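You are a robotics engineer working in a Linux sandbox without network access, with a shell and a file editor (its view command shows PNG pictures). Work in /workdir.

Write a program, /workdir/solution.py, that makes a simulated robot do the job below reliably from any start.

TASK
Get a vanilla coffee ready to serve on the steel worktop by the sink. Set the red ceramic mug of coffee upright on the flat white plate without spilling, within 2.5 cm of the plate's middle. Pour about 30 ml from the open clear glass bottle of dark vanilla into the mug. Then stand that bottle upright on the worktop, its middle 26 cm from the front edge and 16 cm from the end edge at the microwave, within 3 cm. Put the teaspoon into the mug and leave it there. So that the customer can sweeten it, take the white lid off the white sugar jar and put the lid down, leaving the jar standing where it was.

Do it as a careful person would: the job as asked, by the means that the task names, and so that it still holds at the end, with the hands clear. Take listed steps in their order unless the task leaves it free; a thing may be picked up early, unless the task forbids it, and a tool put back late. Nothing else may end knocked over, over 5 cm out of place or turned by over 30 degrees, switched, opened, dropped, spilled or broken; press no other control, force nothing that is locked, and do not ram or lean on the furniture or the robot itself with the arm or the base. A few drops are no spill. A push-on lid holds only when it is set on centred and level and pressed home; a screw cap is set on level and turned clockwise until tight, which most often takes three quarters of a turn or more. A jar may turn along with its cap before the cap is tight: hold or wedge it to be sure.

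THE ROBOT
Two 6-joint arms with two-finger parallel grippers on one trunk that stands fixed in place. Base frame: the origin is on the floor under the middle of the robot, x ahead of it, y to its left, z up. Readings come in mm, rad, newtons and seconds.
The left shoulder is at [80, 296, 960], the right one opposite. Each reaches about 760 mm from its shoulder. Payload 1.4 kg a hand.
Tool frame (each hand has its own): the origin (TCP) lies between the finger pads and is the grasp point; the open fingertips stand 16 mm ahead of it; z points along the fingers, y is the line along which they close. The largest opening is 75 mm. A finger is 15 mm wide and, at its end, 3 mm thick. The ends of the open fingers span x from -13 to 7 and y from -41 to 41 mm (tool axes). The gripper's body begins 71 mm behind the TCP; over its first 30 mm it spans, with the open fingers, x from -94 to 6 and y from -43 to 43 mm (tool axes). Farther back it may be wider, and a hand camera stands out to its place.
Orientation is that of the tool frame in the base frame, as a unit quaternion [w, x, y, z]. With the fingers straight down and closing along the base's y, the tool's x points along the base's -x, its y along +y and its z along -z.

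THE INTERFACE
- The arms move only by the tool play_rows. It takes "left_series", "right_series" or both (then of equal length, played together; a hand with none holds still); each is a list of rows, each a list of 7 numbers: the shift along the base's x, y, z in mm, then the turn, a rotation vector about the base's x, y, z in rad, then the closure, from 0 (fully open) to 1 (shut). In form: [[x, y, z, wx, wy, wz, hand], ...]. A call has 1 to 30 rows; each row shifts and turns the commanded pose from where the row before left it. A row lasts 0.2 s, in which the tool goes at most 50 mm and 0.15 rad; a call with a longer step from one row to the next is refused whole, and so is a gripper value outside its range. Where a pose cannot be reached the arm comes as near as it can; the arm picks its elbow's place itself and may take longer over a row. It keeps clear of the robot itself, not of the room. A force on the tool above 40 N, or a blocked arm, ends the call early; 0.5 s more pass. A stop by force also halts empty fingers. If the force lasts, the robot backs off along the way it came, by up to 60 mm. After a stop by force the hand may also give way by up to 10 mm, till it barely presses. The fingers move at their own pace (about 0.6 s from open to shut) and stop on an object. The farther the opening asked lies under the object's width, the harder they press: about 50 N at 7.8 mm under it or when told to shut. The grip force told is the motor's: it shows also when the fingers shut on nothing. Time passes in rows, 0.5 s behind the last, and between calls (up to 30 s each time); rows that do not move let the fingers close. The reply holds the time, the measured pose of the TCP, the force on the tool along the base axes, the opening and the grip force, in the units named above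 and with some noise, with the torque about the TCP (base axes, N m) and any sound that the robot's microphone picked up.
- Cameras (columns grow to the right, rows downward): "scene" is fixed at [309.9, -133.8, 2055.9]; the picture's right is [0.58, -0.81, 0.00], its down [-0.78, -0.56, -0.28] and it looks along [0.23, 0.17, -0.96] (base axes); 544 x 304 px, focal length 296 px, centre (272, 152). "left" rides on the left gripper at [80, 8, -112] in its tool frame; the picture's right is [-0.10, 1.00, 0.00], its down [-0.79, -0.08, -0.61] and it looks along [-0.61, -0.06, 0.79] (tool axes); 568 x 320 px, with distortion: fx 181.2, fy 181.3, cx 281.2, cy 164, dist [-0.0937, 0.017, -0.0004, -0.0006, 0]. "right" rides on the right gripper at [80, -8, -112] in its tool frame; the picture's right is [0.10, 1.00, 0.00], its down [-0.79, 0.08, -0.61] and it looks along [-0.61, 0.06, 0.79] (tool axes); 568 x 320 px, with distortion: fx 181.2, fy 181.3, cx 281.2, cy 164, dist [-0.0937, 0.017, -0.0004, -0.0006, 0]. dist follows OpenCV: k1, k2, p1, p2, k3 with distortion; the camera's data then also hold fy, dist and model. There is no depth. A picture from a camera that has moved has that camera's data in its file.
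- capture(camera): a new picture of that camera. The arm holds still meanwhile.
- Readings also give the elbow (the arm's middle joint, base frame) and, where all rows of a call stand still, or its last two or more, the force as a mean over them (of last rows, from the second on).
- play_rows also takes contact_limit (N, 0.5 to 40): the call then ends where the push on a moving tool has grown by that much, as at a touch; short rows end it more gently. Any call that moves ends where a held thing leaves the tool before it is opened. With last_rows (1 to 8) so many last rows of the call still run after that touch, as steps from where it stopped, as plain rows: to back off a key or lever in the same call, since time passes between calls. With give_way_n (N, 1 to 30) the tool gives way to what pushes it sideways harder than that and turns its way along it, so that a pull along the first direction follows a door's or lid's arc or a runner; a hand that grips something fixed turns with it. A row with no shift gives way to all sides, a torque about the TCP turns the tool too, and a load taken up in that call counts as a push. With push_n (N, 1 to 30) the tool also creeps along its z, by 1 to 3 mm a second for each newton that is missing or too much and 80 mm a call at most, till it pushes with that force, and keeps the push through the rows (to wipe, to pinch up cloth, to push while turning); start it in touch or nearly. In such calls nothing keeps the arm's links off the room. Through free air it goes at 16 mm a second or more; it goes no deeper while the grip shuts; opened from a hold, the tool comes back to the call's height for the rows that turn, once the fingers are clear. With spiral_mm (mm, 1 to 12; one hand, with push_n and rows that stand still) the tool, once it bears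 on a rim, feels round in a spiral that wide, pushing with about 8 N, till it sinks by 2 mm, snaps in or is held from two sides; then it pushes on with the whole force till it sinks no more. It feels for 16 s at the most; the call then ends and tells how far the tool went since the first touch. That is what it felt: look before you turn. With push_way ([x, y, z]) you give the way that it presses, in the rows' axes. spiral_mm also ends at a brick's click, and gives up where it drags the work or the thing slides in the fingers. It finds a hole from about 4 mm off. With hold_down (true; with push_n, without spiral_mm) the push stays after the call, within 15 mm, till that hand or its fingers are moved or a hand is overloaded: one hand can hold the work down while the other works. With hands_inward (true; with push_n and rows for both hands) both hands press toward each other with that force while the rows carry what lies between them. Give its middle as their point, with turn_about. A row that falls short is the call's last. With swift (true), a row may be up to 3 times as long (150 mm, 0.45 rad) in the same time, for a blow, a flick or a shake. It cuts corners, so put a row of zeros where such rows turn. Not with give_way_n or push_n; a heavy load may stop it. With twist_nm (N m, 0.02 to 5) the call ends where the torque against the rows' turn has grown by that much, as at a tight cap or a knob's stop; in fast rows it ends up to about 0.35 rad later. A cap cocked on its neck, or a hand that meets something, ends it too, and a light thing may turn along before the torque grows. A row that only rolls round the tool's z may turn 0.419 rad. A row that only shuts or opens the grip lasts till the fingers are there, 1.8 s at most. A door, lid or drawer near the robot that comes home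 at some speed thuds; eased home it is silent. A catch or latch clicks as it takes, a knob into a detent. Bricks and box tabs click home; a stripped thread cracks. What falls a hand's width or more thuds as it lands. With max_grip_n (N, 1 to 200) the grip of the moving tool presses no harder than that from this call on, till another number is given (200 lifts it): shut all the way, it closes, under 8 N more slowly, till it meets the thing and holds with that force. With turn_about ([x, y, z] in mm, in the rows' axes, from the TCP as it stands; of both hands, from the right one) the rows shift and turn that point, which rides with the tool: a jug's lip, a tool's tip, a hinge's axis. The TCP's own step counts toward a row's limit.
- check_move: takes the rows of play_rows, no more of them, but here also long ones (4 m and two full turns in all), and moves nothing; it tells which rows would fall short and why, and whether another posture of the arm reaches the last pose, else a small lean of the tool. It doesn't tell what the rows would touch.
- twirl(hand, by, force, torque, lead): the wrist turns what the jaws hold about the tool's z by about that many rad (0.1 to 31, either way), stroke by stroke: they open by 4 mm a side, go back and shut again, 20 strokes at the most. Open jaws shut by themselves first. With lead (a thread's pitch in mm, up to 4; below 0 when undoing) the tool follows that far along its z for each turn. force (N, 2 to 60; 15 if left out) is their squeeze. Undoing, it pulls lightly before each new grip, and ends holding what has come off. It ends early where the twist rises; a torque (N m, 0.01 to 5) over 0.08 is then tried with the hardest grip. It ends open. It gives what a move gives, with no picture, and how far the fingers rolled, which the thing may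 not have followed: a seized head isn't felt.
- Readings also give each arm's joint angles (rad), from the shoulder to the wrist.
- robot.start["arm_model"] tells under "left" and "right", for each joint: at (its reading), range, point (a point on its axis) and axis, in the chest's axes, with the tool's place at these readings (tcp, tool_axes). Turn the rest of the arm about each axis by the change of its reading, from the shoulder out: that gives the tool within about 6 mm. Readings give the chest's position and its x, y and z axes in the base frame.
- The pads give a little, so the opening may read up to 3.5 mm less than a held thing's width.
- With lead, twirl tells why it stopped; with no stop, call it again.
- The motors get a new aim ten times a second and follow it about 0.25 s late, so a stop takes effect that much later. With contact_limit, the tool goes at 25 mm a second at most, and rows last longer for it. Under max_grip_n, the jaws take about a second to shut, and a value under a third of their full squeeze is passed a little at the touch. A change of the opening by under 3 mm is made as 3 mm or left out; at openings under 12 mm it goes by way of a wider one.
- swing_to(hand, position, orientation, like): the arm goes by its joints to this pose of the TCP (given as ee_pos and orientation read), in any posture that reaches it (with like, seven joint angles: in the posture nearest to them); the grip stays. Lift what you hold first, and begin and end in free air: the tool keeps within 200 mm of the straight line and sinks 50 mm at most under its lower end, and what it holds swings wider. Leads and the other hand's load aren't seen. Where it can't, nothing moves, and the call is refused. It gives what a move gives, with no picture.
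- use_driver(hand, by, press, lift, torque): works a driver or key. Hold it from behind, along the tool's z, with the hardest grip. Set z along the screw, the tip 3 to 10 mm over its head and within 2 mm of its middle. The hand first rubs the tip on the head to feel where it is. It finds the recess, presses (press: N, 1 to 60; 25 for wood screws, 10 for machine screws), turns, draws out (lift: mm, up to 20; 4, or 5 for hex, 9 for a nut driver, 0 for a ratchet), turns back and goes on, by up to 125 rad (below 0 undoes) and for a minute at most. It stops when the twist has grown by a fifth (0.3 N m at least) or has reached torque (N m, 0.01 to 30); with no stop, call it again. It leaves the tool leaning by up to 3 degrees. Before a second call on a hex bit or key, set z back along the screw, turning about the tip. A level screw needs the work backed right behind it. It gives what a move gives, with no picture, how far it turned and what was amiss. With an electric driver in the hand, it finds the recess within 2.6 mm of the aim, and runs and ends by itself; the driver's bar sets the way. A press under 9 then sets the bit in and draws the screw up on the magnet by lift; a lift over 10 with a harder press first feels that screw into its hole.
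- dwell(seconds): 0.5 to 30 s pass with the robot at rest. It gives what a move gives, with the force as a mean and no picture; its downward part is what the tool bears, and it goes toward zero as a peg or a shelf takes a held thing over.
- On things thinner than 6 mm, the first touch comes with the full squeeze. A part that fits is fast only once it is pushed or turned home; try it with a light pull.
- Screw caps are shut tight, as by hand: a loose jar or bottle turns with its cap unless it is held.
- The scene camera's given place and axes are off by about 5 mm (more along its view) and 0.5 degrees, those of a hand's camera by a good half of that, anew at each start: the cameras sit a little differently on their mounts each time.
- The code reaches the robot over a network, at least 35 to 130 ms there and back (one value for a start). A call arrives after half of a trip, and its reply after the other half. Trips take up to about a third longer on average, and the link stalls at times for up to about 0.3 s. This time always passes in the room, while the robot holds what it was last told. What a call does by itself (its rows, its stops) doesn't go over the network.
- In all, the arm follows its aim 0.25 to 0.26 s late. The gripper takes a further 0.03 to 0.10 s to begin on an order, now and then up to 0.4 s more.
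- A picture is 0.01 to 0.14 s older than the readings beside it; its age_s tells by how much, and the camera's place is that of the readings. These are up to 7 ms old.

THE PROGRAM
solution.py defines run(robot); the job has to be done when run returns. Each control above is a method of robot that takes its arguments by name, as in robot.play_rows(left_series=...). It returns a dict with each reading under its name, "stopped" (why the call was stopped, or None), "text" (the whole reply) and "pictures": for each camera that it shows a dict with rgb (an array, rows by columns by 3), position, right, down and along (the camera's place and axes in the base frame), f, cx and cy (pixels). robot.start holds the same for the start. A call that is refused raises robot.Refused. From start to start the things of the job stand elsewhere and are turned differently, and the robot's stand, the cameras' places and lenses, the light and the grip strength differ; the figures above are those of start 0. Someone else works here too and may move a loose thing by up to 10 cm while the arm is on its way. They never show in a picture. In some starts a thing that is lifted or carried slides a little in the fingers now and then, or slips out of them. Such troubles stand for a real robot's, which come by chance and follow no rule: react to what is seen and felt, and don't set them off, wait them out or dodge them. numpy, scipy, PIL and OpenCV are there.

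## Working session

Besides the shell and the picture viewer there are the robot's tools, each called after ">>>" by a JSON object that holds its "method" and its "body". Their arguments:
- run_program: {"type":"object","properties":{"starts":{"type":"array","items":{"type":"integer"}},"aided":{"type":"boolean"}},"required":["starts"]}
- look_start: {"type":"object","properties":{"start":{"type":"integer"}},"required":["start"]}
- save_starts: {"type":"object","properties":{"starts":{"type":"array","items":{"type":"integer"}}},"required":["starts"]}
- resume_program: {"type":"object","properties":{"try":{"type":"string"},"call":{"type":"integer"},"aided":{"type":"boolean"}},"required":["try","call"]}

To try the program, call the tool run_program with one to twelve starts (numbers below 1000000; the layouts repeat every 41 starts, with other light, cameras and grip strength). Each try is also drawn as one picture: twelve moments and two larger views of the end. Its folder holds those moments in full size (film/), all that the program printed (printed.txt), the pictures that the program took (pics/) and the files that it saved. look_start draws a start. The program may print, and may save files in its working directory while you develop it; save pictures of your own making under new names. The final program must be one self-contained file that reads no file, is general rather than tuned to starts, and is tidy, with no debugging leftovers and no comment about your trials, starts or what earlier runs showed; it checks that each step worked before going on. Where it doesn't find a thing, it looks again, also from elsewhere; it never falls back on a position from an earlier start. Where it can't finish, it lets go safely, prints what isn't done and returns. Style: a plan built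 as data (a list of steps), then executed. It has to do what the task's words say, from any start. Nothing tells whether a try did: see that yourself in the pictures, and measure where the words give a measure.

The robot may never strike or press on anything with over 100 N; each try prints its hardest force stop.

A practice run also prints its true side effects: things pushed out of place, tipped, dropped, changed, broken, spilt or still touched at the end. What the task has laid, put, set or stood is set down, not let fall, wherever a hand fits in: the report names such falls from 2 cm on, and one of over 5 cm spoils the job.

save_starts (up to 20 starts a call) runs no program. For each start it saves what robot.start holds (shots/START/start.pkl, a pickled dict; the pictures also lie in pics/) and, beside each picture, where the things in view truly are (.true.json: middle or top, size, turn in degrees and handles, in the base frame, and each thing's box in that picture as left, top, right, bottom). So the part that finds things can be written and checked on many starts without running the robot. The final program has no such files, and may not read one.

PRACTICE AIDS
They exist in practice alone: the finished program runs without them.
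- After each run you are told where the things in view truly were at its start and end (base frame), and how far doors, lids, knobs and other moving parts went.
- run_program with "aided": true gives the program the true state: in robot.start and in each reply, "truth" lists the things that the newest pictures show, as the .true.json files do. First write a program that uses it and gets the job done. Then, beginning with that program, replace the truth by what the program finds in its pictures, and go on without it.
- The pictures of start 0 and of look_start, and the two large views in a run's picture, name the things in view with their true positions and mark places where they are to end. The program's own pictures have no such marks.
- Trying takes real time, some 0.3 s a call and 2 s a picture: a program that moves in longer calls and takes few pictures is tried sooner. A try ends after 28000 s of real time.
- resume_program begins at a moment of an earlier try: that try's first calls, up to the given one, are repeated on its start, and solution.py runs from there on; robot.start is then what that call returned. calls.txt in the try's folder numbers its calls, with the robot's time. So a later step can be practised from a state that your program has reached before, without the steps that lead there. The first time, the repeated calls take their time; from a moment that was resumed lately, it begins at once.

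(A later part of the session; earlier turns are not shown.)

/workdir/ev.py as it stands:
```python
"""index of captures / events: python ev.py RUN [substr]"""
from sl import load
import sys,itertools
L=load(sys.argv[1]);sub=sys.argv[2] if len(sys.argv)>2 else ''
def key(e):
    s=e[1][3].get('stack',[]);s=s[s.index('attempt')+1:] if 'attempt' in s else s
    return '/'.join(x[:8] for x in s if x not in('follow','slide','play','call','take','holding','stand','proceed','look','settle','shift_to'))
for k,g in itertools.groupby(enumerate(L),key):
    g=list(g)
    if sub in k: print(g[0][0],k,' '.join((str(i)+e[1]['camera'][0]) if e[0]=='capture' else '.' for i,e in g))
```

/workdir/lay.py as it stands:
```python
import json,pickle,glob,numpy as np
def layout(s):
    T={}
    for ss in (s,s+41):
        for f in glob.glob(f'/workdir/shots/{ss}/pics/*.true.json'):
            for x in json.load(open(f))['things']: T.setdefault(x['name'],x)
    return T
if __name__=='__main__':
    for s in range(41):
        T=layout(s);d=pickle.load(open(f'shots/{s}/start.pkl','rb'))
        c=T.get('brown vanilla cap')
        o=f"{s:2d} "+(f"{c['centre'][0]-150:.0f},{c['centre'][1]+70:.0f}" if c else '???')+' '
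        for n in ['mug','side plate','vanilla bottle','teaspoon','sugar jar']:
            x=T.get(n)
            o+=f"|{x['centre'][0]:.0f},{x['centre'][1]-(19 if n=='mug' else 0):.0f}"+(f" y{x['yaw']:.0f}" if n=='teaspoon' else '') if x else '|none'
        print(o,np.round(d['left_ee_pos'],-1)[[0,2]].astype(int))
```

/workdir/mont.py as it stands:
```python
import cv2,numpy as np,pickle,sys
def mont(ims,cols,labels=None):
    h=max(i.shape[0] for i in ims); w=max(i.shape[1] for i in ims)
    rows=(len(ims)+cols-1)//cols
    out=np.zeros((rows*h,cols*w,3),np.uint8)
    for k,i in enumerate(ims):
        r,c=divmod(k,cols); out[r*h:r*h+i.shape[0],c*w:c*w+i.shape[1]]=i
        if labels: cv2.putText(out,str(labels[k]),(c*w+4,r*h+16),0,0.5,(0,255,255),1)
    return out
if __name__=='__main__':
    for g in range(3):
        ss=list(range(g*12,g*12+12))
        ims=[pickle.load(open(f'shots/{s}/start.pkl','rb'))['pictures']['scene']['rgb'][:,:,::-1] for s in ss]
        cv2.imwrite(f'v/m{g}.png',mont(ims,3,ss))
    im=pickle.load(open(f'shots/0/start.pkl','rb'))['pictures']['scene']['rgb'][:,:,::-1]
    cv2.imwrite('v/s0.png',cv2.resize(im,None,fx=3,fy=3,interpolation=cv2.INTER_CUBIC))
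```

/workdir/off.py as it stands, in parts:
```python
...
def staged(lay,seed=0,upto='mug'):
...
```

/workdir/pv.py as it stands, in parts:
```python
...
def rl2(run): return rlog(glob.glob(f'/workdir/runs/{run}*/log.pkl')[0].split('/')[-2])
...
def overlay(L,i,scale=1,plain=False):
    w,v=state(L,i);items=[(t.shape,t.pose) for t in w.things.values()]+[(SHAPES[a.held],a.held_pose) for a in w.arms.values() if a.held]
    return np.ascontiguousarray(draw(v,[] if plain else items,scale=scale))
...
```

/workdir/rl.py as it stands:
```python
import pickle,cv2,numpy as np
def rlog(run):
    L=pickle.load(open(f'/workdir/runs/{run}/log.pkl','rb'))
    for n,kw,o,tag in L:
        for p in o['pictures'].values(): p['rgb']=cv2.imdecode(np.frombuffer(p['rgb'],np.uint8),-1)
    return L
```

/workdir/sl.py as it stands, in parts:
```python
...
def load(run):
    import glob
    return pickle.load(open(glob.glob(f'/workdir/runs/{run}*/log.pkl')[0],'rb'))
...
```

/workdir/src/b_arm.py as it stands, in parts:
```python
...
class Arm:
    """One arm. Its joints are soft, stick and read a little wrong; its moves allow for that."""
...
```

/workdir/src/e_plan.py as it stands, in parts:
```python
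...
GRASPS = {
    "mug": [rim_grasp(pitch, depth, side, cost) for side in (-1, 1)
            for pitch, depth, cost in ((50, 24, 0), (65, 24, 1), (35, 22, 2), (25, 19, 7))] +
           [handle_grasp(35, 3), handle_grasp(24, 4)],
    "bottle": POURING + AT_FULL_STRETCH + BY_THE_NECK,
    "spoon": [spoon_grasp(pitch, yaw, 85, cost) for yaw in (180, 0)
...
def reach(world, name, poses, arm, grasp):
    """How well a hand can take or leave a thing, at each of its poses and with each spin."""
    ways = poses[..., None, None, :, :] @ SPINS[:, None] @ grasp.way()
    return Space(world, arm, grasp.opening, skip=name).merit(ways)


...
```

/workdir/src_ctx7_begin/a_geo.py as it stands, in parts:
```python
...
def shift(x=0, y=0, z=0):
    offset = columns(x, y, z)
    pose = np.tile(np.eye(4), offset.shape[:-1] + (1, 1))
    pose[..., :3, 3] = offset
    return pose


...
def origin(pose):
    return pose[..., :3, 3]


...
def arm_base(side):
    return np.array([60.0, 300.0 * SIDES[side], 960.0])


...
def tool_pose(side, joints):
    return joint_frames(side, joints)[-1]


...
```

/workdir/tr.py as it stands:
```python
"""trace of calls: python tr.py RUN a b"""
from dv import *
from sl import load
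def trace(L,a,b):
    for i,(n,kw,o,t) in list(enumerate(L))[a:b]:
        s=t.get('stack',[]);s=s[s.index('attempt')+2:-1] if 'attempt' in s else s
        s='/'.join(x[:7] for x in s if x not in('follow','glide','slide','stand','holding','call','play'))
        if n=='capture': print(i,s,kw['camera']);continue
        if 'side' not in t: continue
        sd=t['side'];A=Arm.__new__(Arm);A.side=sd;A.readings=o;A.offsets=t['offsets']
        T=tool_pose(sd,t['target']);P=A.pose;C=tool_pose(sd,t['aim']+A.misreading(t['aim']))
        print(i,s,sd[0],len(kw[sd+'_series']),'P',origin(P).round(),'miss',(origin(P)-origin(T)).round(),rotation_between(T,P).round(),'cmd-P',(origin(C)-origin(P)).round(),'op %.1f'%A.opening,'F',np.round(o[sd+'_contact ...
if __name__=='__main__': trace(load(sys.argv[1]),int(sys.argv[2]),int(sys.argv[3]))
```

View /workdir/v/a.png

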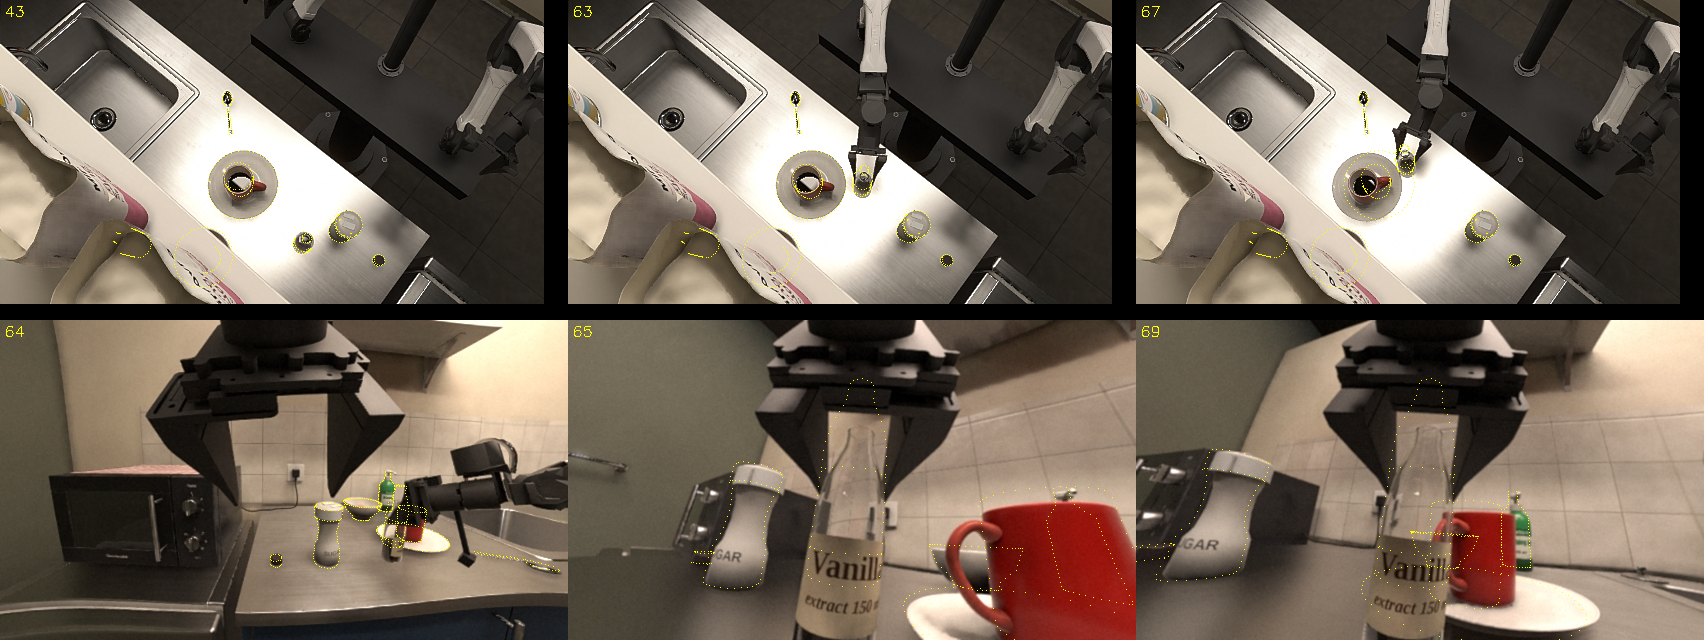

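```bash
cd /workdir && cat sl.py | head -12; cat > t29.py <<'EOF'
"""held episodes: miss z, opening change"""
from dv import *
from sl import load
import os
for run in sorted(os.listdir('runs')):
    if run[:3]<sys.argv[1]: continue
    L=load(run);ep=None;print(run)
    def flush():
        if ep: print('  ',ep['i'],ep['n'],'op0 %.1f'%ep['op'],' '.join(ep['s']))
    last={}
    for i,(n,kw,o,t) in enumerate(L):
        if 'side' not in t or n=='capture': continue
        sd=t['side'];A=Arm.__new__(Arm);A.side=sd;A.readings=o;A.offsets=t['offsets'];st=t['stack']
        if t['held'] and t['pull']>0 and t['held']!='spoon' and 'touch_down' not in st and 'dose' not in st:
            if not ep or ep['n']!=t['held'] or ep['sd']!=sd: flush();ep=dict(i=i,n=t['held'],sd=sd,op=last[sd],s=[])
            T=tool_pose(sd,t['target']);m=origin(A.pose)-origin(T)
            tr=origin(tool_pose(sd,t['target']+t['trim']))[2]-T[2,3]
            d=A.opening-ep['op']
            ep['s'].append(('s' if 'settle' in st else 'L' if 'lift' in st else 'c')+'%+.0f/%.0f'%(m[2],m[2]-tr)+('(%.1f)'%d if abs(d)>.8 else '')+('STOP' if o['stopped'] else ''))
        elif ep and sd==ep['sd'] and not t['held']: flush();ep=None
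        last[sd]=A.opening
    flush()
EOF
python t29.py 019
```

```text
import sys,pickle,numpy as np,itertools
def load(run):
    import glob
    return pickle.load(open(glob.glob(f'/workdir/runs/{run}*/log.pkl')[0],'rb'))
if __name__=='__main__':
    L=load(sys.argv[1]);depth=int(sys.argv[2]) if len(sys.argv)>2 else 4
    def key(e):
        s=e[1][3].get('stack',[]);s=s[s.index('attempt')+1:] if 'attempt' in s else s
        return '/'.join(s[:depth])
    for k,g in itertools.groupby(enumerate(L),key):
        g=list(g);print(g[0][0],k,len(g),'pics',sum(e[0]=='capture' for _,e in g),'real %.0f'%sum(e[3].get('real',0) for _,e in g),'t',g[-1][1][2].get('time'))
019_start109
   25 mug op0 7.2 L+7/5 c-1/-0 c+4/4 c-6/-4 s+5/2 s+4/5
   59 bottle op0 43.2 L-3/-6 c+2/-1
   86 bottle op0 47.5 L+1/2 c-1/0 c+1/1 c-1/0 c+2/3 c+0/2 c+1/2 c-3/0 c+3/6
   279 lid op0 66.0 c+4/2
019_start111
   25 mug op0 6.4 L+11/10(-3.0) s+13/22(-6.4)STOP
   44 mug op0 5.8 L+4/3 c+25/25(-5.8)STOP
   62 mug op0 13.6 L+7/4 c+3/3 c+4/6 c+8/13 s+1/12
   94 bottle op0 48.8 L-2/-2 c+3/3
   117 bottle op0 47.2 L-2/-3 c-4/-6(-13.0)STOP c+2/-0(-13.0) c+2/-1(-15.0)
   141 bottle op0 49.2 L+4/2 c+1/1 c+1/1 c+3/4
   223 bottle op0 47.2 L+5/4 c+4/6 c+2/4
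   327 lid op0 66.0 c+102/102 c-1/-1
019_start112
   25 mug op0 6.8 L+7/5 c+1/2 c+1/3 c+1/3
   57 bottle op0 21.9 L+0/-1 c-7/-8 c+2/2
   78 bottle op0 47.1 L+4/1 c+1/0 c+3/2 c-0/1 c+4/7 c+2/4
   196 jar op0 48.8 L+9/8 s+2/8 c+0/4 c-3/1
   218 lid op0 64.8 c+69/66 c+0/-2
   232 open jar op0 46.9 L+3/3 c+4/5 c+4/5
019_start116
   27 mug op0 6.2 L+4/2 c+1/2 c+2/3 c+3/5
   58 bottle op0 49.0 L-3/-3 c+28/27 c-2/-4 c-0/-4 c+2/-2 c+1/3(-1.4)
   143 bottle op0 21.6 L+2/0 c+15/14(-21.6)STOP
   388 jar op0 56.3 L+4/5 c+5/7 c+2/4
   450 jar op0 46.8 L+4/5 c+5/8 c+7/10 c+2/5
019_start124
   25 mug op0 5.7 L+3/1 c+1/0 c+3/3 c+3/4
   58 bottle op0 47.2 L+1/1 c+2/2 c+3/4 c-0/2 c+2/3
   140 bottle op0 23.8 L+2/-1 c+4/2
   217 jar op0 46.4 L+6/6 c+2/4
   241 lid op0 65.9 c+7/4 c+5/2 s-6/-4 s+3/-0
   254 open jar op0 46.2 L+2/2 c+5/6 s-3/3
   292 open jar op0 48.3 L+11/6 s+0/5 c+3/8
019_start132
   25 mug op0 8.1 L+6/3 c+3/3 c+3/4 c+3/6
   53 bottle op0 41.4 L-4/-4 c-1/-3
   75 bottle op0 45.8 L-5/-5 c+4/1 c+1/0 c+3/3 c-2/-0 c-1/-0 c-1/-0 c-1/1
   241 jar op0 49.1 L+7/7 c+2/5
   266 lid op0 66.0 c+21/17 c+4/0
   280 open jar op0 49.1 L+3/3 c+6/8 s-4/3
019_start86
   25 mug op0 6.7 L+6/3 c+2/2 c+5/6 s+3/8
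   48 mug op0 13.3 L+9/5 s-0/4 c+4/7 c+2/8 c+3/10
   82 mug op0 13.9 L+9/9 s+9/18 s+9/25 s+9/31 c+11/34 s+9/39 s+10/45 s+9/49
   114 bottle op0 49.0 L+2/2 c-4/-3 c-1/-2 c-3/1(-1.2) c-5/-1(-1.2) s-2/-2(-1.2)
   277 jar op0 47.8 L+9/7 s+0/6 c-1/2 c+3/6
   303 lid op0 65.5 c+90/88 c-7/-8 s+9/1 s-3/-2
   319 open jar op0 47.6 L+3/3 c+4/5(-1.2) c+4/5(-1.2)
019_start92
   25 mug op0 7.0 L+7/4 c+4/4 c+3/5 c-3/1
   58 bottle op0 44.8 L-6/-5 c-1/-3
   81 bottle op0 47.5 L+6/5 c-2/-1 c+1/1 c-2/-1 c-1/-1 c+35/38 c+4/7
   235 lid op0 66.2 c+92/89 c-0/-4
020_start12
   25 mug op0 7.3 L+5/3 c+3/3 c+1/2 c-0/2
   55 bottle op0 47.3 L+17/16(-3.3) s+16/30(-3.3) s+16/44(-3.3) s+15/51(-3.3) c+15/47(-3.3) s+14/53(-3.3) s+14/56(-3.3) s+13/56(-3.3) c-0/40(-3.3) c-2/36(-3.3) c-8/25(-3.3) s-7/19(-3.3) s-6/14(-3.3) s-7/8(-3.3) c+22/37(-3.3) s+20/50(-3.3) s+20/57(-3.3) s+19/61(-3.3)
   127 bottle op0 47.0 L+12/9 s+11/18 s+10/27 s+11/37 c+4/30 c-16/11 s-14/-2 s-9/-10 s-4/-14 c+17/20 s+15/33 s+14/42 s+14/47
   214 bottle op0 21.8 L+22/22(-21.8)STOP
   231 bottle op0 22.1 L+4/2 c+1/2 c+1/1
   295 jar op0 48.2 L+6/6 c+7/9 c+4/6 s+2/7
   318 lid op0 65.5 c+55/52 c-0/-3
   332 open jar op0 47.9 L+6/6 c+3/7
020_start157
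   25 mug op0 5.9 L+4/2 c+3/3 c+0/2 c-2/0
   56 bottle op0 49.2 L-0/-2 c-2/-3 c-2/-3(-1.0) c+1/-1(-1.0) c-0/-2(-1.0) c-0/0(-2.0)
   132 bottle op0 21.4 L+3/1 c+25/24 c+2/2
   185 jar op0 46.5 L+5/4 c+38/37 c+0/-1
   209 lid op0 64.7 c+71/63 c+18/10 c+10/2 s+1/3
   225 open jar op0 46.5 L+2/2 c+24/27 c+5/7
020_start33
   25 mug op0 6.1 L+4/1 c+2/1 c+1/2 c+1/2
   55 bottle op0 22.1 L+15/13(-22.1)STOP
   75 bottle op0 49.3 L+3/0 c+2/-1 c+2/0 c+3/6 c+1/4(-1.5)
   177 jar op0 47.6 L+9/8 s+2/9 c-0/6
   199 lid op0 65.2 c+16/13 c+3/0
   213 open jar op0 46.2 L+4/4 c+3/5
020_start49
   26 mug op0 12.0 L+3/4(-2.2) c-1/1(-4.6)
   47 mug op0 6.2 L+25/24(-6.2)STOP
   65 mug op0 6.6 L+5/3 c-3/-2 c-3/-3 c+3/3
   88 mug op0 13.6 L+10/6 s+3/8 c+1/7 c+1/8 c+1/9 c+4/12 s+3/14
   129 mug op0 13.4 L+9/6 s+5/10 c+3/11 c+4/14
   158 bottle op0 49.0 L+0/-1 c+24/23(-22.4)STOP
   176 bottle op0 47.0 L+2/0 c+4/3 c+4/5(-1.1) c-7/-4(-1.9) s-3/-6(-1.9) c+1/2(-3.2) c-5/2(-3.2) s-2/-0(-3.2) c-6/3(-5.2) s-2/2(-5.2) c+10/16(-12.4) c+12/17(-12.4) s+11/27(-12.4) s+10/36(-12.4) s+10/40(-12.4)
   452 jar op0 47.2 L+9/6 s-2/3 c+1/3 c+3/5
   479 open jar op0 47.0 L+3/3 c-0/2 c+3/5(-1.2)
   491 lid op0 65.4 c+2/-3
020_start5
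   27 mug op0 7.6 L+6/2 c+5/4 c+4/6 c+3/7
   55 bottle op0 47.2 L+5/5 c-5/-3 c-0/-1 c+1/1 c+1/4
   136 bottle op0 47.5 L+12/9 s+11/19 s+11/29 s+12/38 c+6/25 c+5/24 s+4/28 s+4/32
   209 jar op0 56.8 L+9/8 s+4/11 c-0/5 c-1/4
   240 lid op0 65.7 c+4/2
   253 open jar op0 48.2 L+11/11 s-7/3 c-9/-2 c-1/5
020_start66
   25 mug op0 6.3 L+4/1 c+1/0 c+2/2 c+4/4
   56 bottle op0 45.1 L-7/-6 c-2/-5
   79 bottle op0 48.1 L+8/7 c-44/-42 c-0/1 c-5/-3 c-4/-5 c+32/31 c+8/7 s-8/-2 s+4/3
   203 lid op0 65.5 c+64/63 c-1/-3
020_start72
   29 mug op0 7.5 L+4/2 c+1/1
   51 mug op0 7.5 L+7/5 c-1/1 c-1/0 c+3/3
   79 bottle op0 49.4 L-7/-8 c-57/-60 c+7/4 c-3/-4 c+2/0 c+0/2 c+20/21 c-2/-1 c+2/4
   324 lid op0 65.8 c+93/91 c+1/-2
020_start78
   25 mug op0 7.4 L+4/2 c+6/6 c-2/1 c+0/2
   57 bottle op0 44.8 L-6/-5 c-1/-2
   79 bottle op0 48.6 L+3/2 c-1/-1
   230 lid op0 65.7 c+65/61 c+4/-0 s+1/0
```

```bash
cd /workdir && python ev.py 019_start86 | sed -n 8,40p | cut -c1-100; python ev.py 020_start49 | sed -n 3,62p | cut -c1-100
```

```text
29 set_mug/set_down/lower/regauge 29r
30 set_mug/set_down/lower/touch_do . .
32 set_mug/set_down/let_go/relax .
33 set_mug/set_down/let_go/grip .
34 set_mug/set_down/let_go .
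35 set_mug/review/park/travel .
36 set_mug/review 36s 37l 38r
39 set_mug/pick/close_on/travel . 40l . 42l . 44l
45 set_mug/pick/close_on . .
47 set_mug/pick/close_on/grip .
48 set_mug/pick/lift . .
50 set_mug/set_down/lower/carry . 51s 52l 53r . 55s 56l . 58s 59l 60r
61 set_mug/set_down/lower/regauge 61l
62 set_mug/set_down/lower/touch_do . .
64 set_mug/set_down/let_go/relax .
65 set_mug/set_down/let_go/grip .
66 set_mug/set_down/let_go .
67 review/park/travel .
68 review 68s 69l 70r
71 set_mug/pick/close_on/travel . 72r 73s 74l . 76r . 78r
79 set_mug/pick/close_on . .
81 set_mug/pick/close_on/grip .
82 set_mug/pick/lift . . . .
86 set_mug/set_down/lower/carry . . . . 90s 91l
92 set_mug/set_down/lower/regauge 92r
93 set_mug/set_down/lower/touch_do . .
95 set_mug/set_down/let_go/relax .
96 set_mug/set_down/let_go/grip .
97 set_mug/set_down/let_go .
98 review/park/travel .
99 review 99s 100l 101r
102 pour/pick/close_on/travel . 103l 104s . 106l 107s . 109l 110s
111 pour/pick/close_on . .
16 set_mug/pick/close_on/travel . 17l . 19l . 21l
22 set_mug/pick/close_on . . .
25 set_mug/pick/close_on/grip .
26 set_mug/pick/lift .
27 set_mug/set_down/lower/carry .
28 set_mug/set_down/lower/regauge 28l
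29 set_mug/set_down/lower/touch_do . .
31 set_mug/set_down/let_go/relax .
32 set_mug/set_down/let_go/grip .
33 set_mug/set_down/let_go .
34 set_mug/review/park/travel .
35 set_mug/review 35s 36l 37r
38 set_mug/pick/close_on/travel . 39l . 41l . 43l
44 set_mug/pick/close_on . .
46 set_mug/pick/close_on/grip .
47 set_mug/pick/lift .
48 review/park/let_go/relax .
49 review/park/let_go/grip .
50 review/park/let_go .
51 review/park/travel .
52 review 52s 53l 54r
55 set_mug/pick/close_on/travel . 56l . 58l . 60l
61 set_mug/pick/close_on . . .
64 set_mug/pick/close_on/grip .
65 set_mug/pick/lift .
66 set_mug/set_down/lower/carry . . .
69 set_mug/set_down/lower/regauge 69l
70 set_mug/set_down/lower/touch_do . .
72 set_mug/set_down/let_go/relax .
73 set_mug/set_down/let_go/grip .
74 set_mug/set_down/let_go .
75 set_mug/review/park/travel .
76 set_mug/review 76s 77l 78r
79 set_mug/pick/close_on/travel . 80l . 82l . 84l
85 set_mug/pick/close_on . .
87 set_mug/pick/close_on/grip .
88 set_mug/pick/lift . .
90 set_mug/set_down/lower/carry . 91s 92l 93r . 95s 96l 97r
98 review 98s 99l 100r
101 set_mug/set_down/lower/carry . 102s 103l 104r
105 review 105s 106l 107r
108 set_mug/put_asid/set_down/lower/carry . .
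110 set_mug/put_asid/set_down/lower/regauge 110l
111 set_mug/put_asid/set_down/lower/touch_do . .
113 set_mug/put_asid/set_down/let_go/relax .
114 set_mug/put_asid/set_down/let_go/grip .
115 set_mug/put_asid/set_down/let_go .
116 set_mug/put_asid/review/park/travel .
117 set_mug/put_asid/review 117s 118l 119r
120 set_mug/pick/close_on/travel . 121l . 123l . 125l
126 set_mug/pick/close_on . .
128 set_mug/pick/close_on/grip .
129 set_mug/pick/lift . .
131 set_mug/set_down/lower/carry . 132s 133l 134r . 136s 137l 138r
139 set_mug/set_down/lower/regauge 139l
140 set_mug/set_down/lower/touch_do . .
142 set_mug/set_down/let_go/relax .
143 set_mug/set_down/let_go/grip .
144 set_mug/set_down/let_go .
145 review/park/travel .
```

```bash
cd /workdir && python - <<'EOF'
from pv import *
A=rl2('019_start86');B=rl2('020_start49')
ims=[overlay(A,i,.9) for i in (61,68,92)]+[overlay(B,i,.9) for i in (28,91,92,95,96,102,103,133,139)]
cv2.imwrite('v/a.png',mont(ims,3,[61,68,92,28,91,92,95,96,102,103,133,139]))
EOF
python tr.py 020_start49 86 112 | grep -v look
```

```text
86 pick/close_o/shift_t l 5 P [484. 388. 973.] miss [-0. -0.  0.] [ 0.  0. -0.] cmd-P [4. 0. 2.] op 49.9 F [-6. -1. -1.] pull 0.0 
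87 pick/close_o/grip l 2 P [487. 388. 975.] miss [3. 0. 2.] [ 0. -1.  0.] cmd-P [ 1. -0.  0.] op 13.6 F [-2.  1.  0.] pull 0.0 
88 pick/lift/shift_t l 11 P [ 492.  390. 1013.] miss [ 5.  2. 10.] [ 0. -2.  0.] cmd-P [16.  1. 48.] op 13.6 F [-0.  1. -7.] pull 4.8 
89 pick/lift/settle l 3 P [ 490.  387. 1006.] miss [ 3. -1.  3.] [ 0. -1. -0.] cmd-P [17.  3. 34.] op 13.6 F [-1. -0. -4.] pull 4.8 
90 set_dow/lower/carry/proceed l 24 P [ 497.  174. 1008.] miss [1. 1. 1.] [-0. -0.  0.] cmd-P [17. -8. 35.] op 13.6 F [-3.  1. -3.] pull 4.8 
94 set_dow/lower/carry/proceed l 10 P [ 578.  122. 1016.] miss [-3.  4.  1.] [1. 0. 0.] cmd-P [ 18. -12.  40.] op 13.6 F [-7.  3. -6.] pull 4.8 
101 set_dow/lower/carry/proceed l 4 P [ 597.  111. 1016.] miss [-1.  2.  1.] [0. 0. 0.] cmd-P [ 16. -12.  40.] op 13.6 F [-7.  3. -6.] pull 4.8 
108 put_asi/set_dow/lower/carry/proceed l 9 P [ 545.  168. 1005.] miss [ 3. -3.  4.] [-1. -1. -0.] cmd-P [14. -2. 41.] op 13.4 F [ 5. -2. -2.] pull 4.8 
109 put_asi/set_dow/lower/carry/proceed/settle l 3 P [ 545.  170. 1004.] miss [ 3. -2.  3.] [-0. -1. -0.] cmd-P [11.  1. 35.] op 13.4 F [ 2. -0. -4.] pull 4.8 
110 put_asi/set_dow/lower/regauge left
111 put_asi/set_dow/lower/touch_d/shift_t l 6 P [ 556.  166. 1000.] miss [ 9. -4. 24.] [-1. -4. -0.] cmd-P [ 6. -1.  2.] op 13.4 F [-2.  1.  2.] pull 4.8 
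```

View /workdir/v/a.png

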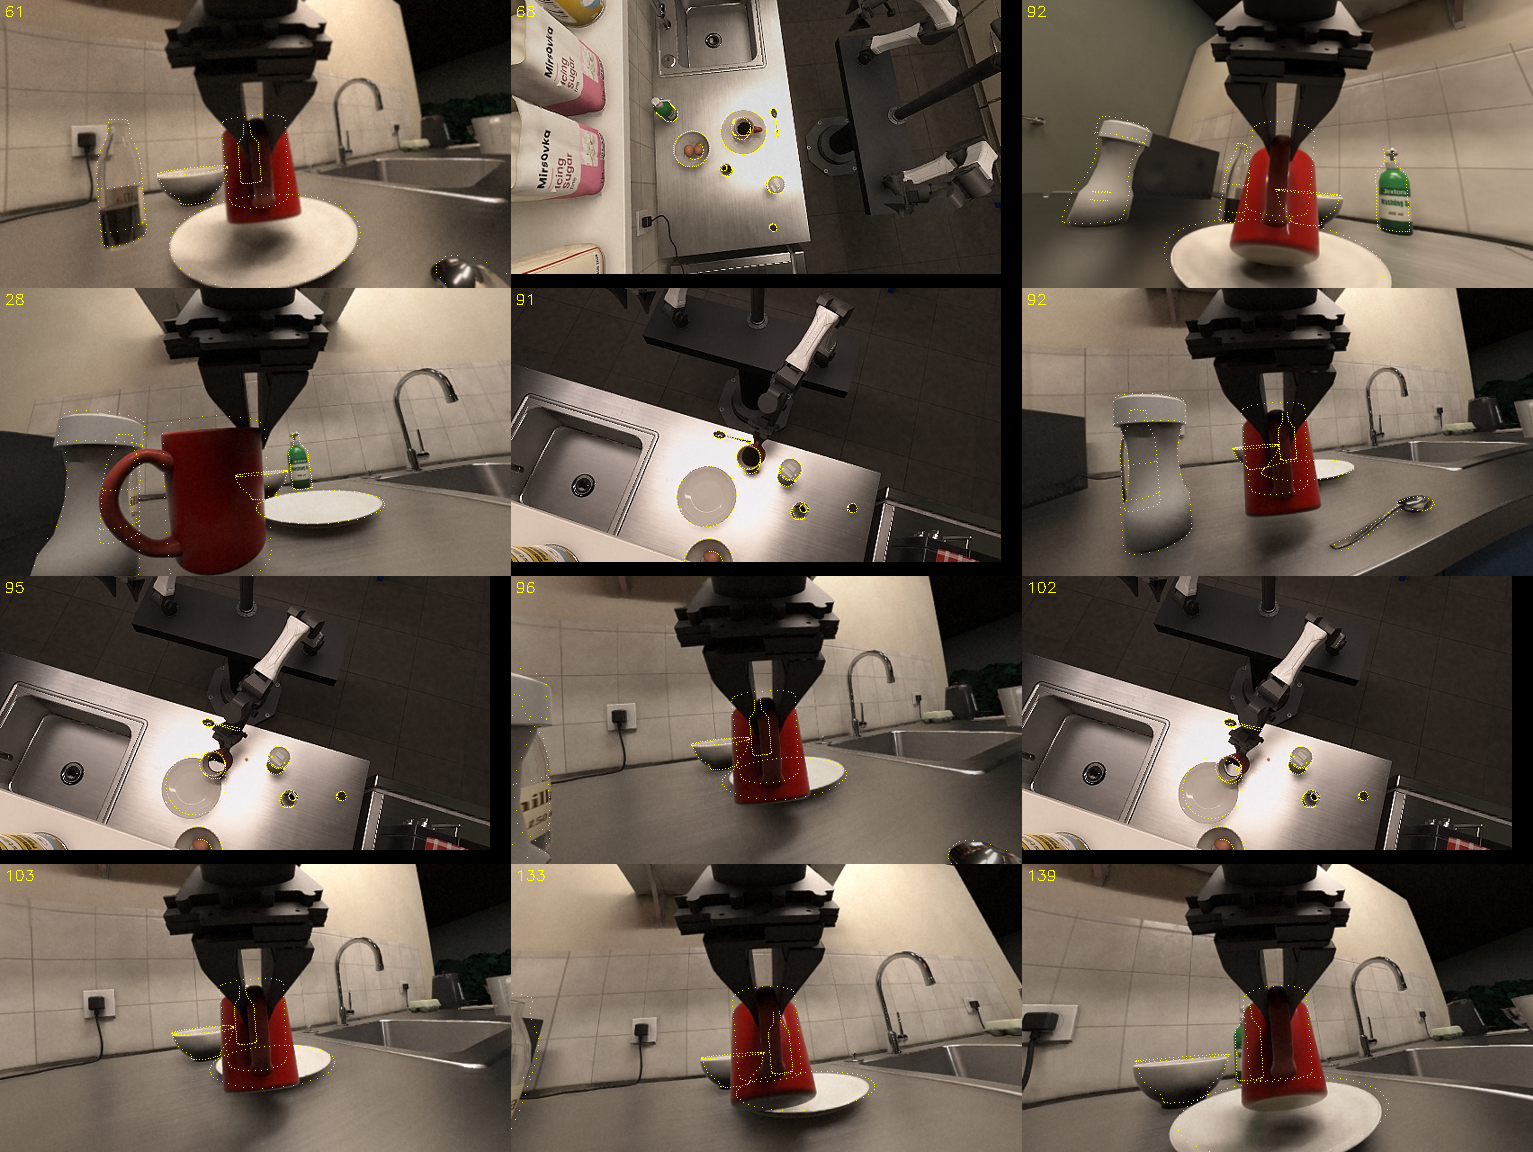

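```bash
cd /workdir && cat > t30.py <<'EOF'
from off import *
for lay in range(41):
    j,w,Lf,R=staged(lay,0,None);p=origin(w.things['plate'].pose);m=origin(w.things['mug'].pose)
    d={a.side[0]:round(norm((p-arm_base(a.side))[:2])) for a in (Lf,R)};dm={a.side[0]:round(norm((m-arm_base(a.side))[:2])) for a in (Lf,R)}
    if min(d.values())<640 and min(dm.values())<640: continue
    out=[]
    for a in (Lf,R):
        if d[a.side[0]]>760: continue
        u=(p-arm_base(a.side))*(1,1,0);u/=norm(u)
        for gi in (2,3):
            out.append(a.side[0]+str((35,25)[gi-2])+str([int(max(reach(w,'mug',shift(*(p-s*u+(0,0,9))),a,GRASPS['mug'][gi+k]).max() for k in (0,4))) for s in (0,8,16,24,32,40)]).replace('-1000','-'))
    print(lay,'plate',d,'mug',dm,*out)
EOF
python t30.py
```

```text
3 plate {'l': 687, 'r': 651} mug {'l': 796, 'r': 502} l35[-, -, -, -, -, -] l25[-, 15, 24, 24, 24, 24] r35[-, 8, 22, 24, 24, 24] r25[24, 24, 24, 24, 24, 24]
4 plate {'l': 682, 'r': 696} mug {'l': 711, 'r': 516} l35[-, -, -, -, -, 11] l25[10, 24, 24, 24, 24, 24] r35[-, -, -, -, -, -] r25[-, -, 14, 24, 24, 24]
8 plate {'l': 690, 'r': 737} mug {'l': 651, 'r': 514} l35[-, -, -, -, -, -] l25[-, 11, 24, 24, 24, 24] r35[-, -, -, -, -, -] r25[-, -, -, -, -, -]
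17 plate {'l': 754, 'r': 542} mug {'l': 968, 'r': 645} l35[-, -, -, -, -, -] l25[-, -, -, -, -, -] r35[24, 24, 24, 24, 24, 24] r25[24, 24, 24, 24, 24, 24]
29 plate {'l': 726, 'r': 686} mug {'l': 759, 'r': 473} l35[-, -, -, -, -, -] l25[-, -, -, -, -, -] r35[-, -, -, -, -, -] r25[-, 17, 24, 24, 24, 24]
37 plate {'l': 821, 'r': 622} mug {'l': 977, 'r': 662} r35[24, 24, 24, 24, 24, 24] r25[24, 24, 24, 24, 24, 24]
```

```bash
cd /workdir && python ev.py 020_start78 | sed -n 10,80p | cut -c1-130
```

```text
40 set_mug/set_down/let_go/relax .
41 set_mug/set_down/let_go/grip .
42 set_mug/set_down/let_go .
43 review/park/travel .
44 review 44s 45l 46r
47 pour/pick/close_on/travel . 48l . 50l . 52l
53 pour/pick/close_on . . .
56 pour/pick/close_on/grip .
57 pour/pick/lift .
58 pour/set_down/lower/carry .
59 pour/set_down/lower/touch_do . . .
62 pour/set_down/let_go/relax .
63 pour/set_down/let_go/grip .
64 pour/set_down/let_go .
65 pour/review/park/travel .
66 pour/review 66s 67l 68r
69 pour/pick/close_on/travel . 70r 71s . 73r . 75r
76 pour/pick/close_on . .
78 pour/pick/close_on/grip .
79 pour/pick/lift .
80 review 80s 81l 82r 83s 84l 85r 86s 87l 88r 89s 90l 91r 92s 93l 94r 95s 96l 97r
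98 stand_bo/set_down/lower/carry .
99 stand_bo/set_down/lower/touch_do . .
101 stand_bo/set_down/let_go/relax .
102 stand_bo/set_down/let_go/grip .
103 stand_bo/set_down/let_go .
104 review/park/travel .
105 review 105s 106l 107r
108 dip_spoo/pick/close_on/travel . 109r . 111r . 113r
114 dip_spoo/pick/close_on .
115 dip_spoo/pick/close_on/touch_do . .
117 dip_spoo/pick/close_on/grip .
118 dip_spoo/pick/lift .
119 dip_spoo/set_down/lower/carry .
120 dip_spoo/set_down/lower/touch_do . .
122 dip_spoo/set_down/let_go/relax .
123 dip_spoo/set_down/let_go/grip .
124 dip_spoo/set_down/let_go .
125 dip_spoo/review/park/travel .
126 dip_spoo/review 126s 127l 128r
129 dip_spoo/pick/close_on/travel . 130r . 132r . 134r 135s 136l
137 dip_spoo/pick/close_on .
138 dip_spoo/pick/close_on/touch_do . .
140 dip_spoo/pick/close_on/grip .
141 review/park/let_go/relax .
142 review/park/let_go/grip .
143 review/park/let_go .
144 review/park/travel .
145 review 145s 146l 147r
148 dip_spoo/pick/close_on/travel . 149r . 151r . 153r 154s 155l
156 dip_spoo/pick/close_on .
157 dip_spoo/pick/close_on/touch_do . .
159 dip_spoo/pick/close_on/grip .
160 dip_spoo/pick/lift .
161 dip_spoo/travel . 162s . 164s . 166s 167l 168r
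169 dip_spoo/touch_do . . .
172 dip_spoo/let_go/relax .
173 dip_spoo/let_go/grip .
174 dip_spoo/let_go .
175 review/park/travel .
176 review 176s 177l 178r
179 open_jar/close_on/travel . 180l . 182l 183s . 185l
186 open_jar/close_on . . .
189 open_jar/close_on/grip .
190 review/park/let_go/relax .
191 review/park/let_go/grip .
192 review/park/let_go .
193 review/park/travel .
194 review 194s 195l 196r
197 open_jar/close_on/travel . 198l . 200l 201s . 203l
204 open_jar/close_on . . . . .
```

View /workdir/runs/020_start78/film.png

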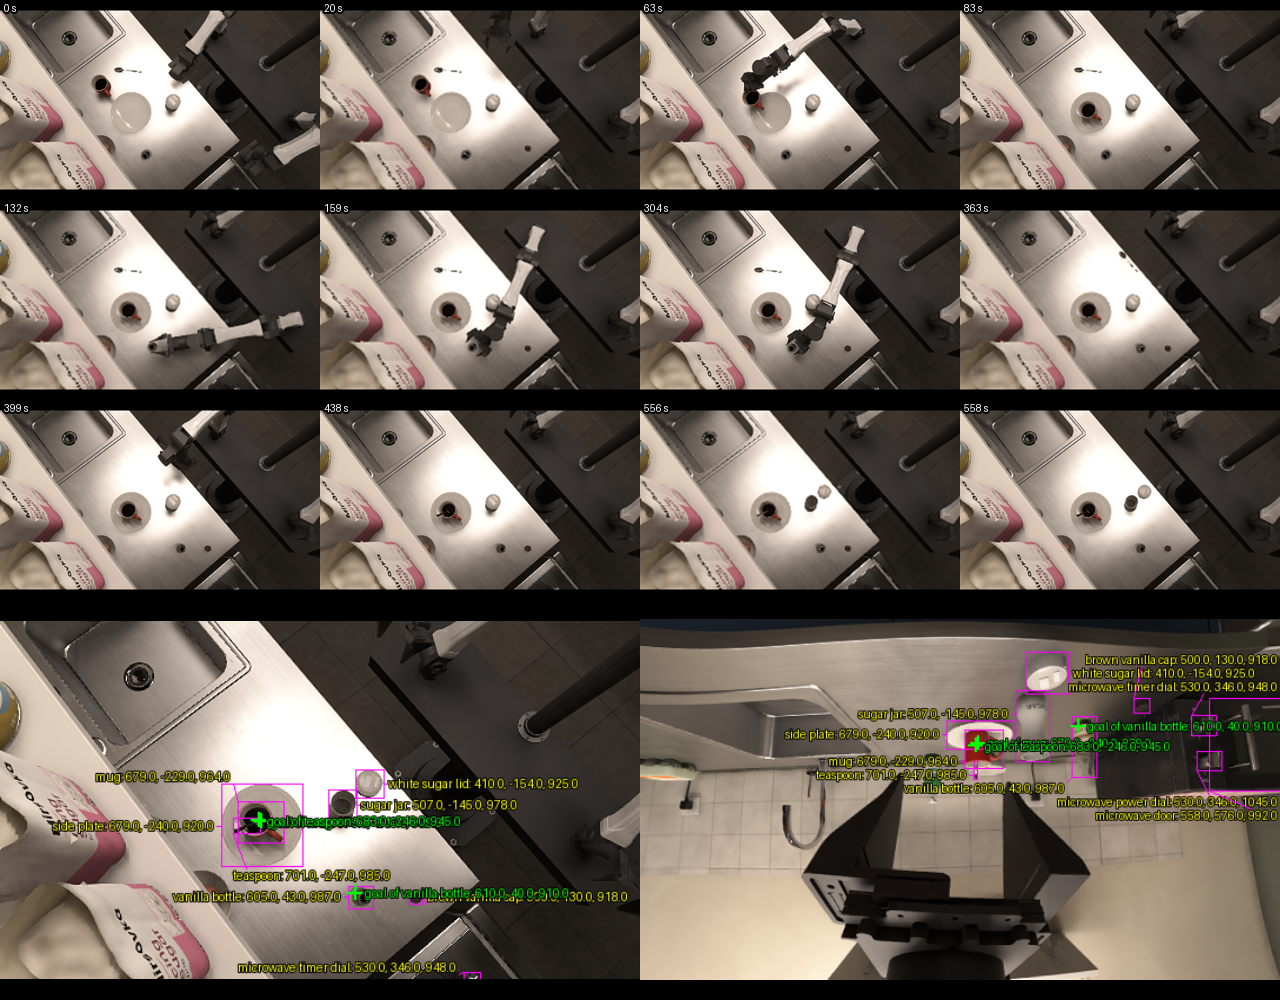

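```bash
cd /workdir && python tr.py 020_start78 114 124 | grep -v look;python tr.py 020_start78 137 143 | grep -v look; python tr.py 020_start78 156 161 | grep -v look; python tr.py 020_start78 186 192 | grep -v look;  python tr.py 020_start78 204 212 | grep -v look; python ev.py 020_start5 | grep -n open_jar | head; python ev.py 020_start72 | grep -E "dip_|survey" | cut -c1-120;  python ev.py 020_start12 | tail -n +70 | head -14
```

```text
114 pick/close_o/shift_t r 6 P [ 533. -389.  954.] miss [-1.  0. -1.] [ 0.  0. -0.] cmd-P [0. 1. 4.] op 29.8 F [ 6. -1.  3.] pull 0.0 
115 pick/close_o/touch_d/shift_t r 6 P [ 535. -392.  927.] miss [-0. -0.  1.] [-0.  0.  0.] cmd-P [-1. -1.  2.] op 29.8 F [ 5. -0.  2.] pull 0.0 
116 pick/close_o/touch_d/shift_t r 3 P [ 535. -391.  925.] miss [-1. -0.  9.] [-0.  0.  0.] cmd-P [-0. -2. -6.] op 29.8 F [ 9. -1.  6.] pull 0.0 
117 pick/close_o/grip r 2 P [ 534. -394.  924.] miss [-2. -3.  8.] [-1. -0. -0.] cmd-P [ 1.  1. -5.] op 7.0 F [ 5. -0.  4.] pull 0.0 
118 pick/lift/shift_t r 6 P [ 532. -395.  951.] miss [-1. -1. -1.] [ 0.  0. -0.] cmd-P [ 1. -2. -2.] op 7.0 F [-7.  1. -3.] pull 0.2 
119 set_dow/lower/carry/proceed r 21 P [ 373. -285.  956.] miss [-1.  0.  1.] [-0.  0.  0.] cmd-P [-2.  0.  1.] op 7.0 F [ 3. -0.  0.] pull 0.2 
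120 set_dow/lower/touch_d/shift_t r 6 P [ 374. -285.  928.] miss [-0.  0.  0.] [-0. -0. -0.] cmd-P [-0. -0. -6.] op 7.0 F [2. 0. 5.] pull 0.2 
121 set_dow/lower/touch_d/shift_t r 4 P [ 374. -285.  927.] miss [-0.  0. 10.] [ 0. -0. -0.] cmd-P [ -1.   1. -15.] op 7.0 F [ 2. -1. 10.] pull 0.0 
122 set_dow/let_go/relax r 3 P [ 372. -285.  929.] miss [-1. -0.  2.] [ 0. -0. -0.] cmd-P [3. 1. 4.] op 7.0 F [-4. -1. -3.] pull 0.0 
123 set_dow/let_go/grip r 2 P [ 373. -285.  929.] miss [-1.  0.  2.] [ 0. -0.  0.] cmd-P [2. 0. 3.] op 30.0 F [-1.  1. -2.] pull 0.0 
137 pick/close_o/shift_t r 5 P [ 366. -272.  956.] miss [-1. -1. -0.] [-0.  0.  0.] cmd-P [-0. -0. -5.] op 30.6 F [0. 0. 1.] pull 0.0 
138 pick/close_o/touch_d/shift_t r 6 P [ 366. -270.  928.] miss [ 0. -1.  1.] [ 0. -0.  0.] cmd-P [-2.  2. -5.] op 30.6 F [ 4. -1.  4.] pull 0.0 
139 pick/close_o/touch_d/shift_t r 3 P [ 366. -270.  927.] miss [ 0. -1. 10.] [ 0. -1.  0.] cmd-P [ -2.   2. -15.] op 30.4 F [ 2. -1. 10.] pull 0.0 
140 pick/close_o/grip r 2 P [ 360. -271.  929.] miss [-6. -2. 12.] [-0.  0. -0.] cmd-P [  4.   3. -16.] op 16.9 F [-2.  1. -0.] pull 0.0 STOP
141 park/let_go/relax r 3 P [ 362. -271.  929.] miss [ 2.  0. -0.] [ 0. -0.  0.] cmd-P [-2. -0.  0.] op 8.0 F [-0.  0. -0.] pull 0.0 
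142 park/let_go/grip r 2 P [ 362. -270.  929.] miss [ 2.  1. -0.] [ 0. -0.  0.] cmd-P [-2. -1.  0.] op 29.8 F [-1. -0.  0.] pull 0.0 
156 pick/close_o/shift_t r 5 P [ 361. -275.  958.] miss [ 1. -1.  1.] [ 0. -0. -0.] cmd-P [-3. -2. -2.] op 30.4 F [1. 1. 1.] pull 0.0 
157 pick/close_o/touch_d/shift_t r 6 P [ 361. -271.  928.] miss [2. 0. 0.] [-0.  0. -0.] cmd-P [-5. -1. -2.] op 30.4 F [ 2. -1.  4.] pull 0.0 
158 pick/close_o/touch_d/shift_t r 3 P [ 361. -272.  928.] miss [ 2.  0. 10.] [-0. -0.  0.] cmd-P [ -5.  -1. -12.] op 30.2 F [ 2. -2. 10.] pull 0.0 
159 pick/close_o/grip r 2 P [ 357. -272.  927.] miss [-2. -0. 10.] [-0. -0. -0.] cmd-P [ -1.  -1. -12.] op 8.0 F [-2. -0.  8.] pull 0.0 
160 pick/lift/shift_t r 6 P [ 358. -272.  958.] miss [ 1. -0.  3.] [ 0. -0. -0.] cmd-P [-2. -1.  6.] op 8.0 F [-0. -0. -3.] pull 0.2 
186 close_o/shift_t l 5 P [ 503. -105.  980.] miss [-2. -1.  2.] [ 0. -0. -0.] cmd-P [ 2. -4. -6.] op 74.9 F [-8.  6. -2.] pull 0.0 
187 close_o/settle l 3 P [ 507. -103.  978.] miss [3. 1. 0.] [-0. -0.  0.] cmd-P [  0.  -0. -11.] op 74.9 F [ 0. -1.  2.] pull 0.0 
188 close_o/shift_t l 6 P [ 501. -136.  974.] miss [ 0. -1. -0.] [-0. -0.  0.] cmd-P [ 0. -3. -5.] op 74.9 F [-8.  4. -0.] pull 0.0 
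189 close_o/grip l 2 P [ 502. -137.  974.] miss [ 1. -2.  0.] [-0. -0.  0.] cmd-P [-1. -2. -6.] op 57.6 F [-3.  2. -0.] pull 0.0 
190 park/let_go/relax l 3 P [ 504. -135.  975.] miss [2. 2. 1.] [-0. -0.  0.] cmd-P [-0. -1. -6.] op 57.6 F [-4.  3.  0.] pull 0.0 
191 park/let_go/grip l 2 P [ 504. -136.  975.] miss [2. 2. 0.] [-0. -0.  0.] cmd-P [-0. -1. -5.] op 74.7 F [ 1. -0.  2.] pull 0.0 
204 close_o/shift_t l 5 P [ 508. -104.  980.] miss [ 0. -0.  2.] [-0. -0. -0.] cmd-P [ 0. -3. -4.] op 74.7 F [-11.   5.  -2.] pull 0.0 
205 close_o/shift_t l 6 P [ 503. -135.  978.] miss [-0. -1.  4.] [-0. -1. -0.] cmd-P [ 0. -3. -7.] op 74.7 F [-11.   7.  -1.] pull 0.0 
206 close_o/settle l 3 P [ 503. -134.  967.] miss [-1.  1. -8.] [0. 1. 0.] cmd-P [ 1. -1. -4.] op 74.7 F [-14.   7.  -2.] pull 0.0 
207 close_o/settle l 3 P [ 504. -135.  977.] miss [ 1. -0.  3.] [-0. -0.  0.] cmd-P [-1. -1.  1.] op 74.7 F [-0.  0. -0.] pull 0.0 
208 close_o/settle l 3 P [ 504. -135.  973.] miss [ 0. -0. -1.] [-0.  0. -0.] cmd-P [-1. -1.  2.] op 74.7 F [ 5. -2.  1.] pull 0.0 
209 close_o/grip l 2 P [ 504. -135.  972.] miss [ 0. -0. -2.] [-0. -0. -0.] cmd-P [-1. -1.  3.] op 55.9 F [ 2. -2. -0.] pull 0.0 
210 close_o/travel/proceed r 10 P [ 362. -295. 1146.] miss [ 4. -3. -4.] [1. 0. 0.] cmd-P [-3.  1.  3.] op 74.9 F [-2.  0. -4.] pull 0.0 
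54:184 open_jar/close_on/travel . 185r . 187r . 189r
55:190 open_jar/close_on . .
56:192 open_jar/close_on/grip .
62:200 open_jar/close_on/travel . 201r . 203r . 205r
63:206 open_jar/close_on . .
64:208 open_jar/close_on/grip .
65:209 open_jar/lower/carry/lift . .
66:211 open_jar/lower/carry . .
67:213 open_jar/lower/touch_do . .
68:215 open_jar/relax .
1 survey . . 3s 4l 5r . 7l . 9l . . 12r . 14r .
191 dip_spoo/pick/close_on/travel . 192r . 194r . 196r
197 dip_spoo/pick/close_on .
198 dip_spoo/pick/close_on/touch_do . .
200 dip_spoo/pick/close_on/grip .
201 dip_spoo/pick/lift .
202 dip_spoo/set_down/lower/carry . .
204 dip_spoo/set_down/lower/touch_do . . .
207 dip_spoo/set_down/let_go/relax .
208 dip_spoo/set_down/let_go/grip .
209 dip_spoo/set_down/let_go .
210 dip_spoo/review/park/travel .
211 dip_spoo/review 211s 212l 213r
214 dip_spoo/pick/close_on/travel . 215l . 217l . 219l
220 dip_spoo/pick/close_on .
221 dip_spoo/pick/close_on/touch_do . .
223 dip_spoo/pick/close_on/grip .
231 dip_spoo/pick/close_on/travel . 232l . 234l . 236l 237s 238r
243 dip_spoo/pick/close_on/travel . 244l . 246l 247s 248r . 250l
251 dip_spoo/pick/close_on .
252 dip_spoo/pick/close_on/touch_do . .
254 dip_spoo/pick/close_on/grip .
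255 dip_spoo/pick/lift .
256 dip_spoo/set_down/lower/carry .
257 dip_spoo/set_down/lower/touch_do . .
259 dip_spoo/set_down/let_go/relax .
260 dip_spoo/set_down/let_go/grip .
261 dip_spoo/set_down/let_go .
262 dip_spoo/review/park/travel .
263 dip_spoo/review 263s 264l 265r
266 dip_spoo/pick/close_on/travel . 267l . 269l . 271l
272 dip_spoo/pick/close_on .
273 dip_spoo/pick/close_on/touch_do . .
275 dip_spoo/pick/close_on/grip .
276 dip_spoo/pick/lift .
277 dip_spoo/travel . 278s . 280s 281l 282r . 284s
285 dip_spoo/touch_do . . .
288 dip_spoo/let_go/relax .
289 dip_spoo/let_go/grip .
290 dip_spoo/let_go .
243 dip_spoo/pick/close_on/travel . 244r . 246r . 248r 249s 250l
251 review/park/travel .
252 review 252s 253l 254r
255 dip_spoo/pick/close_on/travel . 256r . 258r . 260r
261 dip_spoo/pick/close_on .
262 dip_spoo/pick/close_on/touch_do . .
264 dip_spoo/pick/close_on/grip .
265 dip_spoo/pick/lift .
266 dip_spoo/travel . 267s 268l . 270s 271l . 273s 274l
275 dip_spoo/touch_do . . . .
279 dip_spoo/let_go/relax .
280 dip_spoo/let_go/grip .
281 dip_spoo/let_go .
282 review/park/travel .
```

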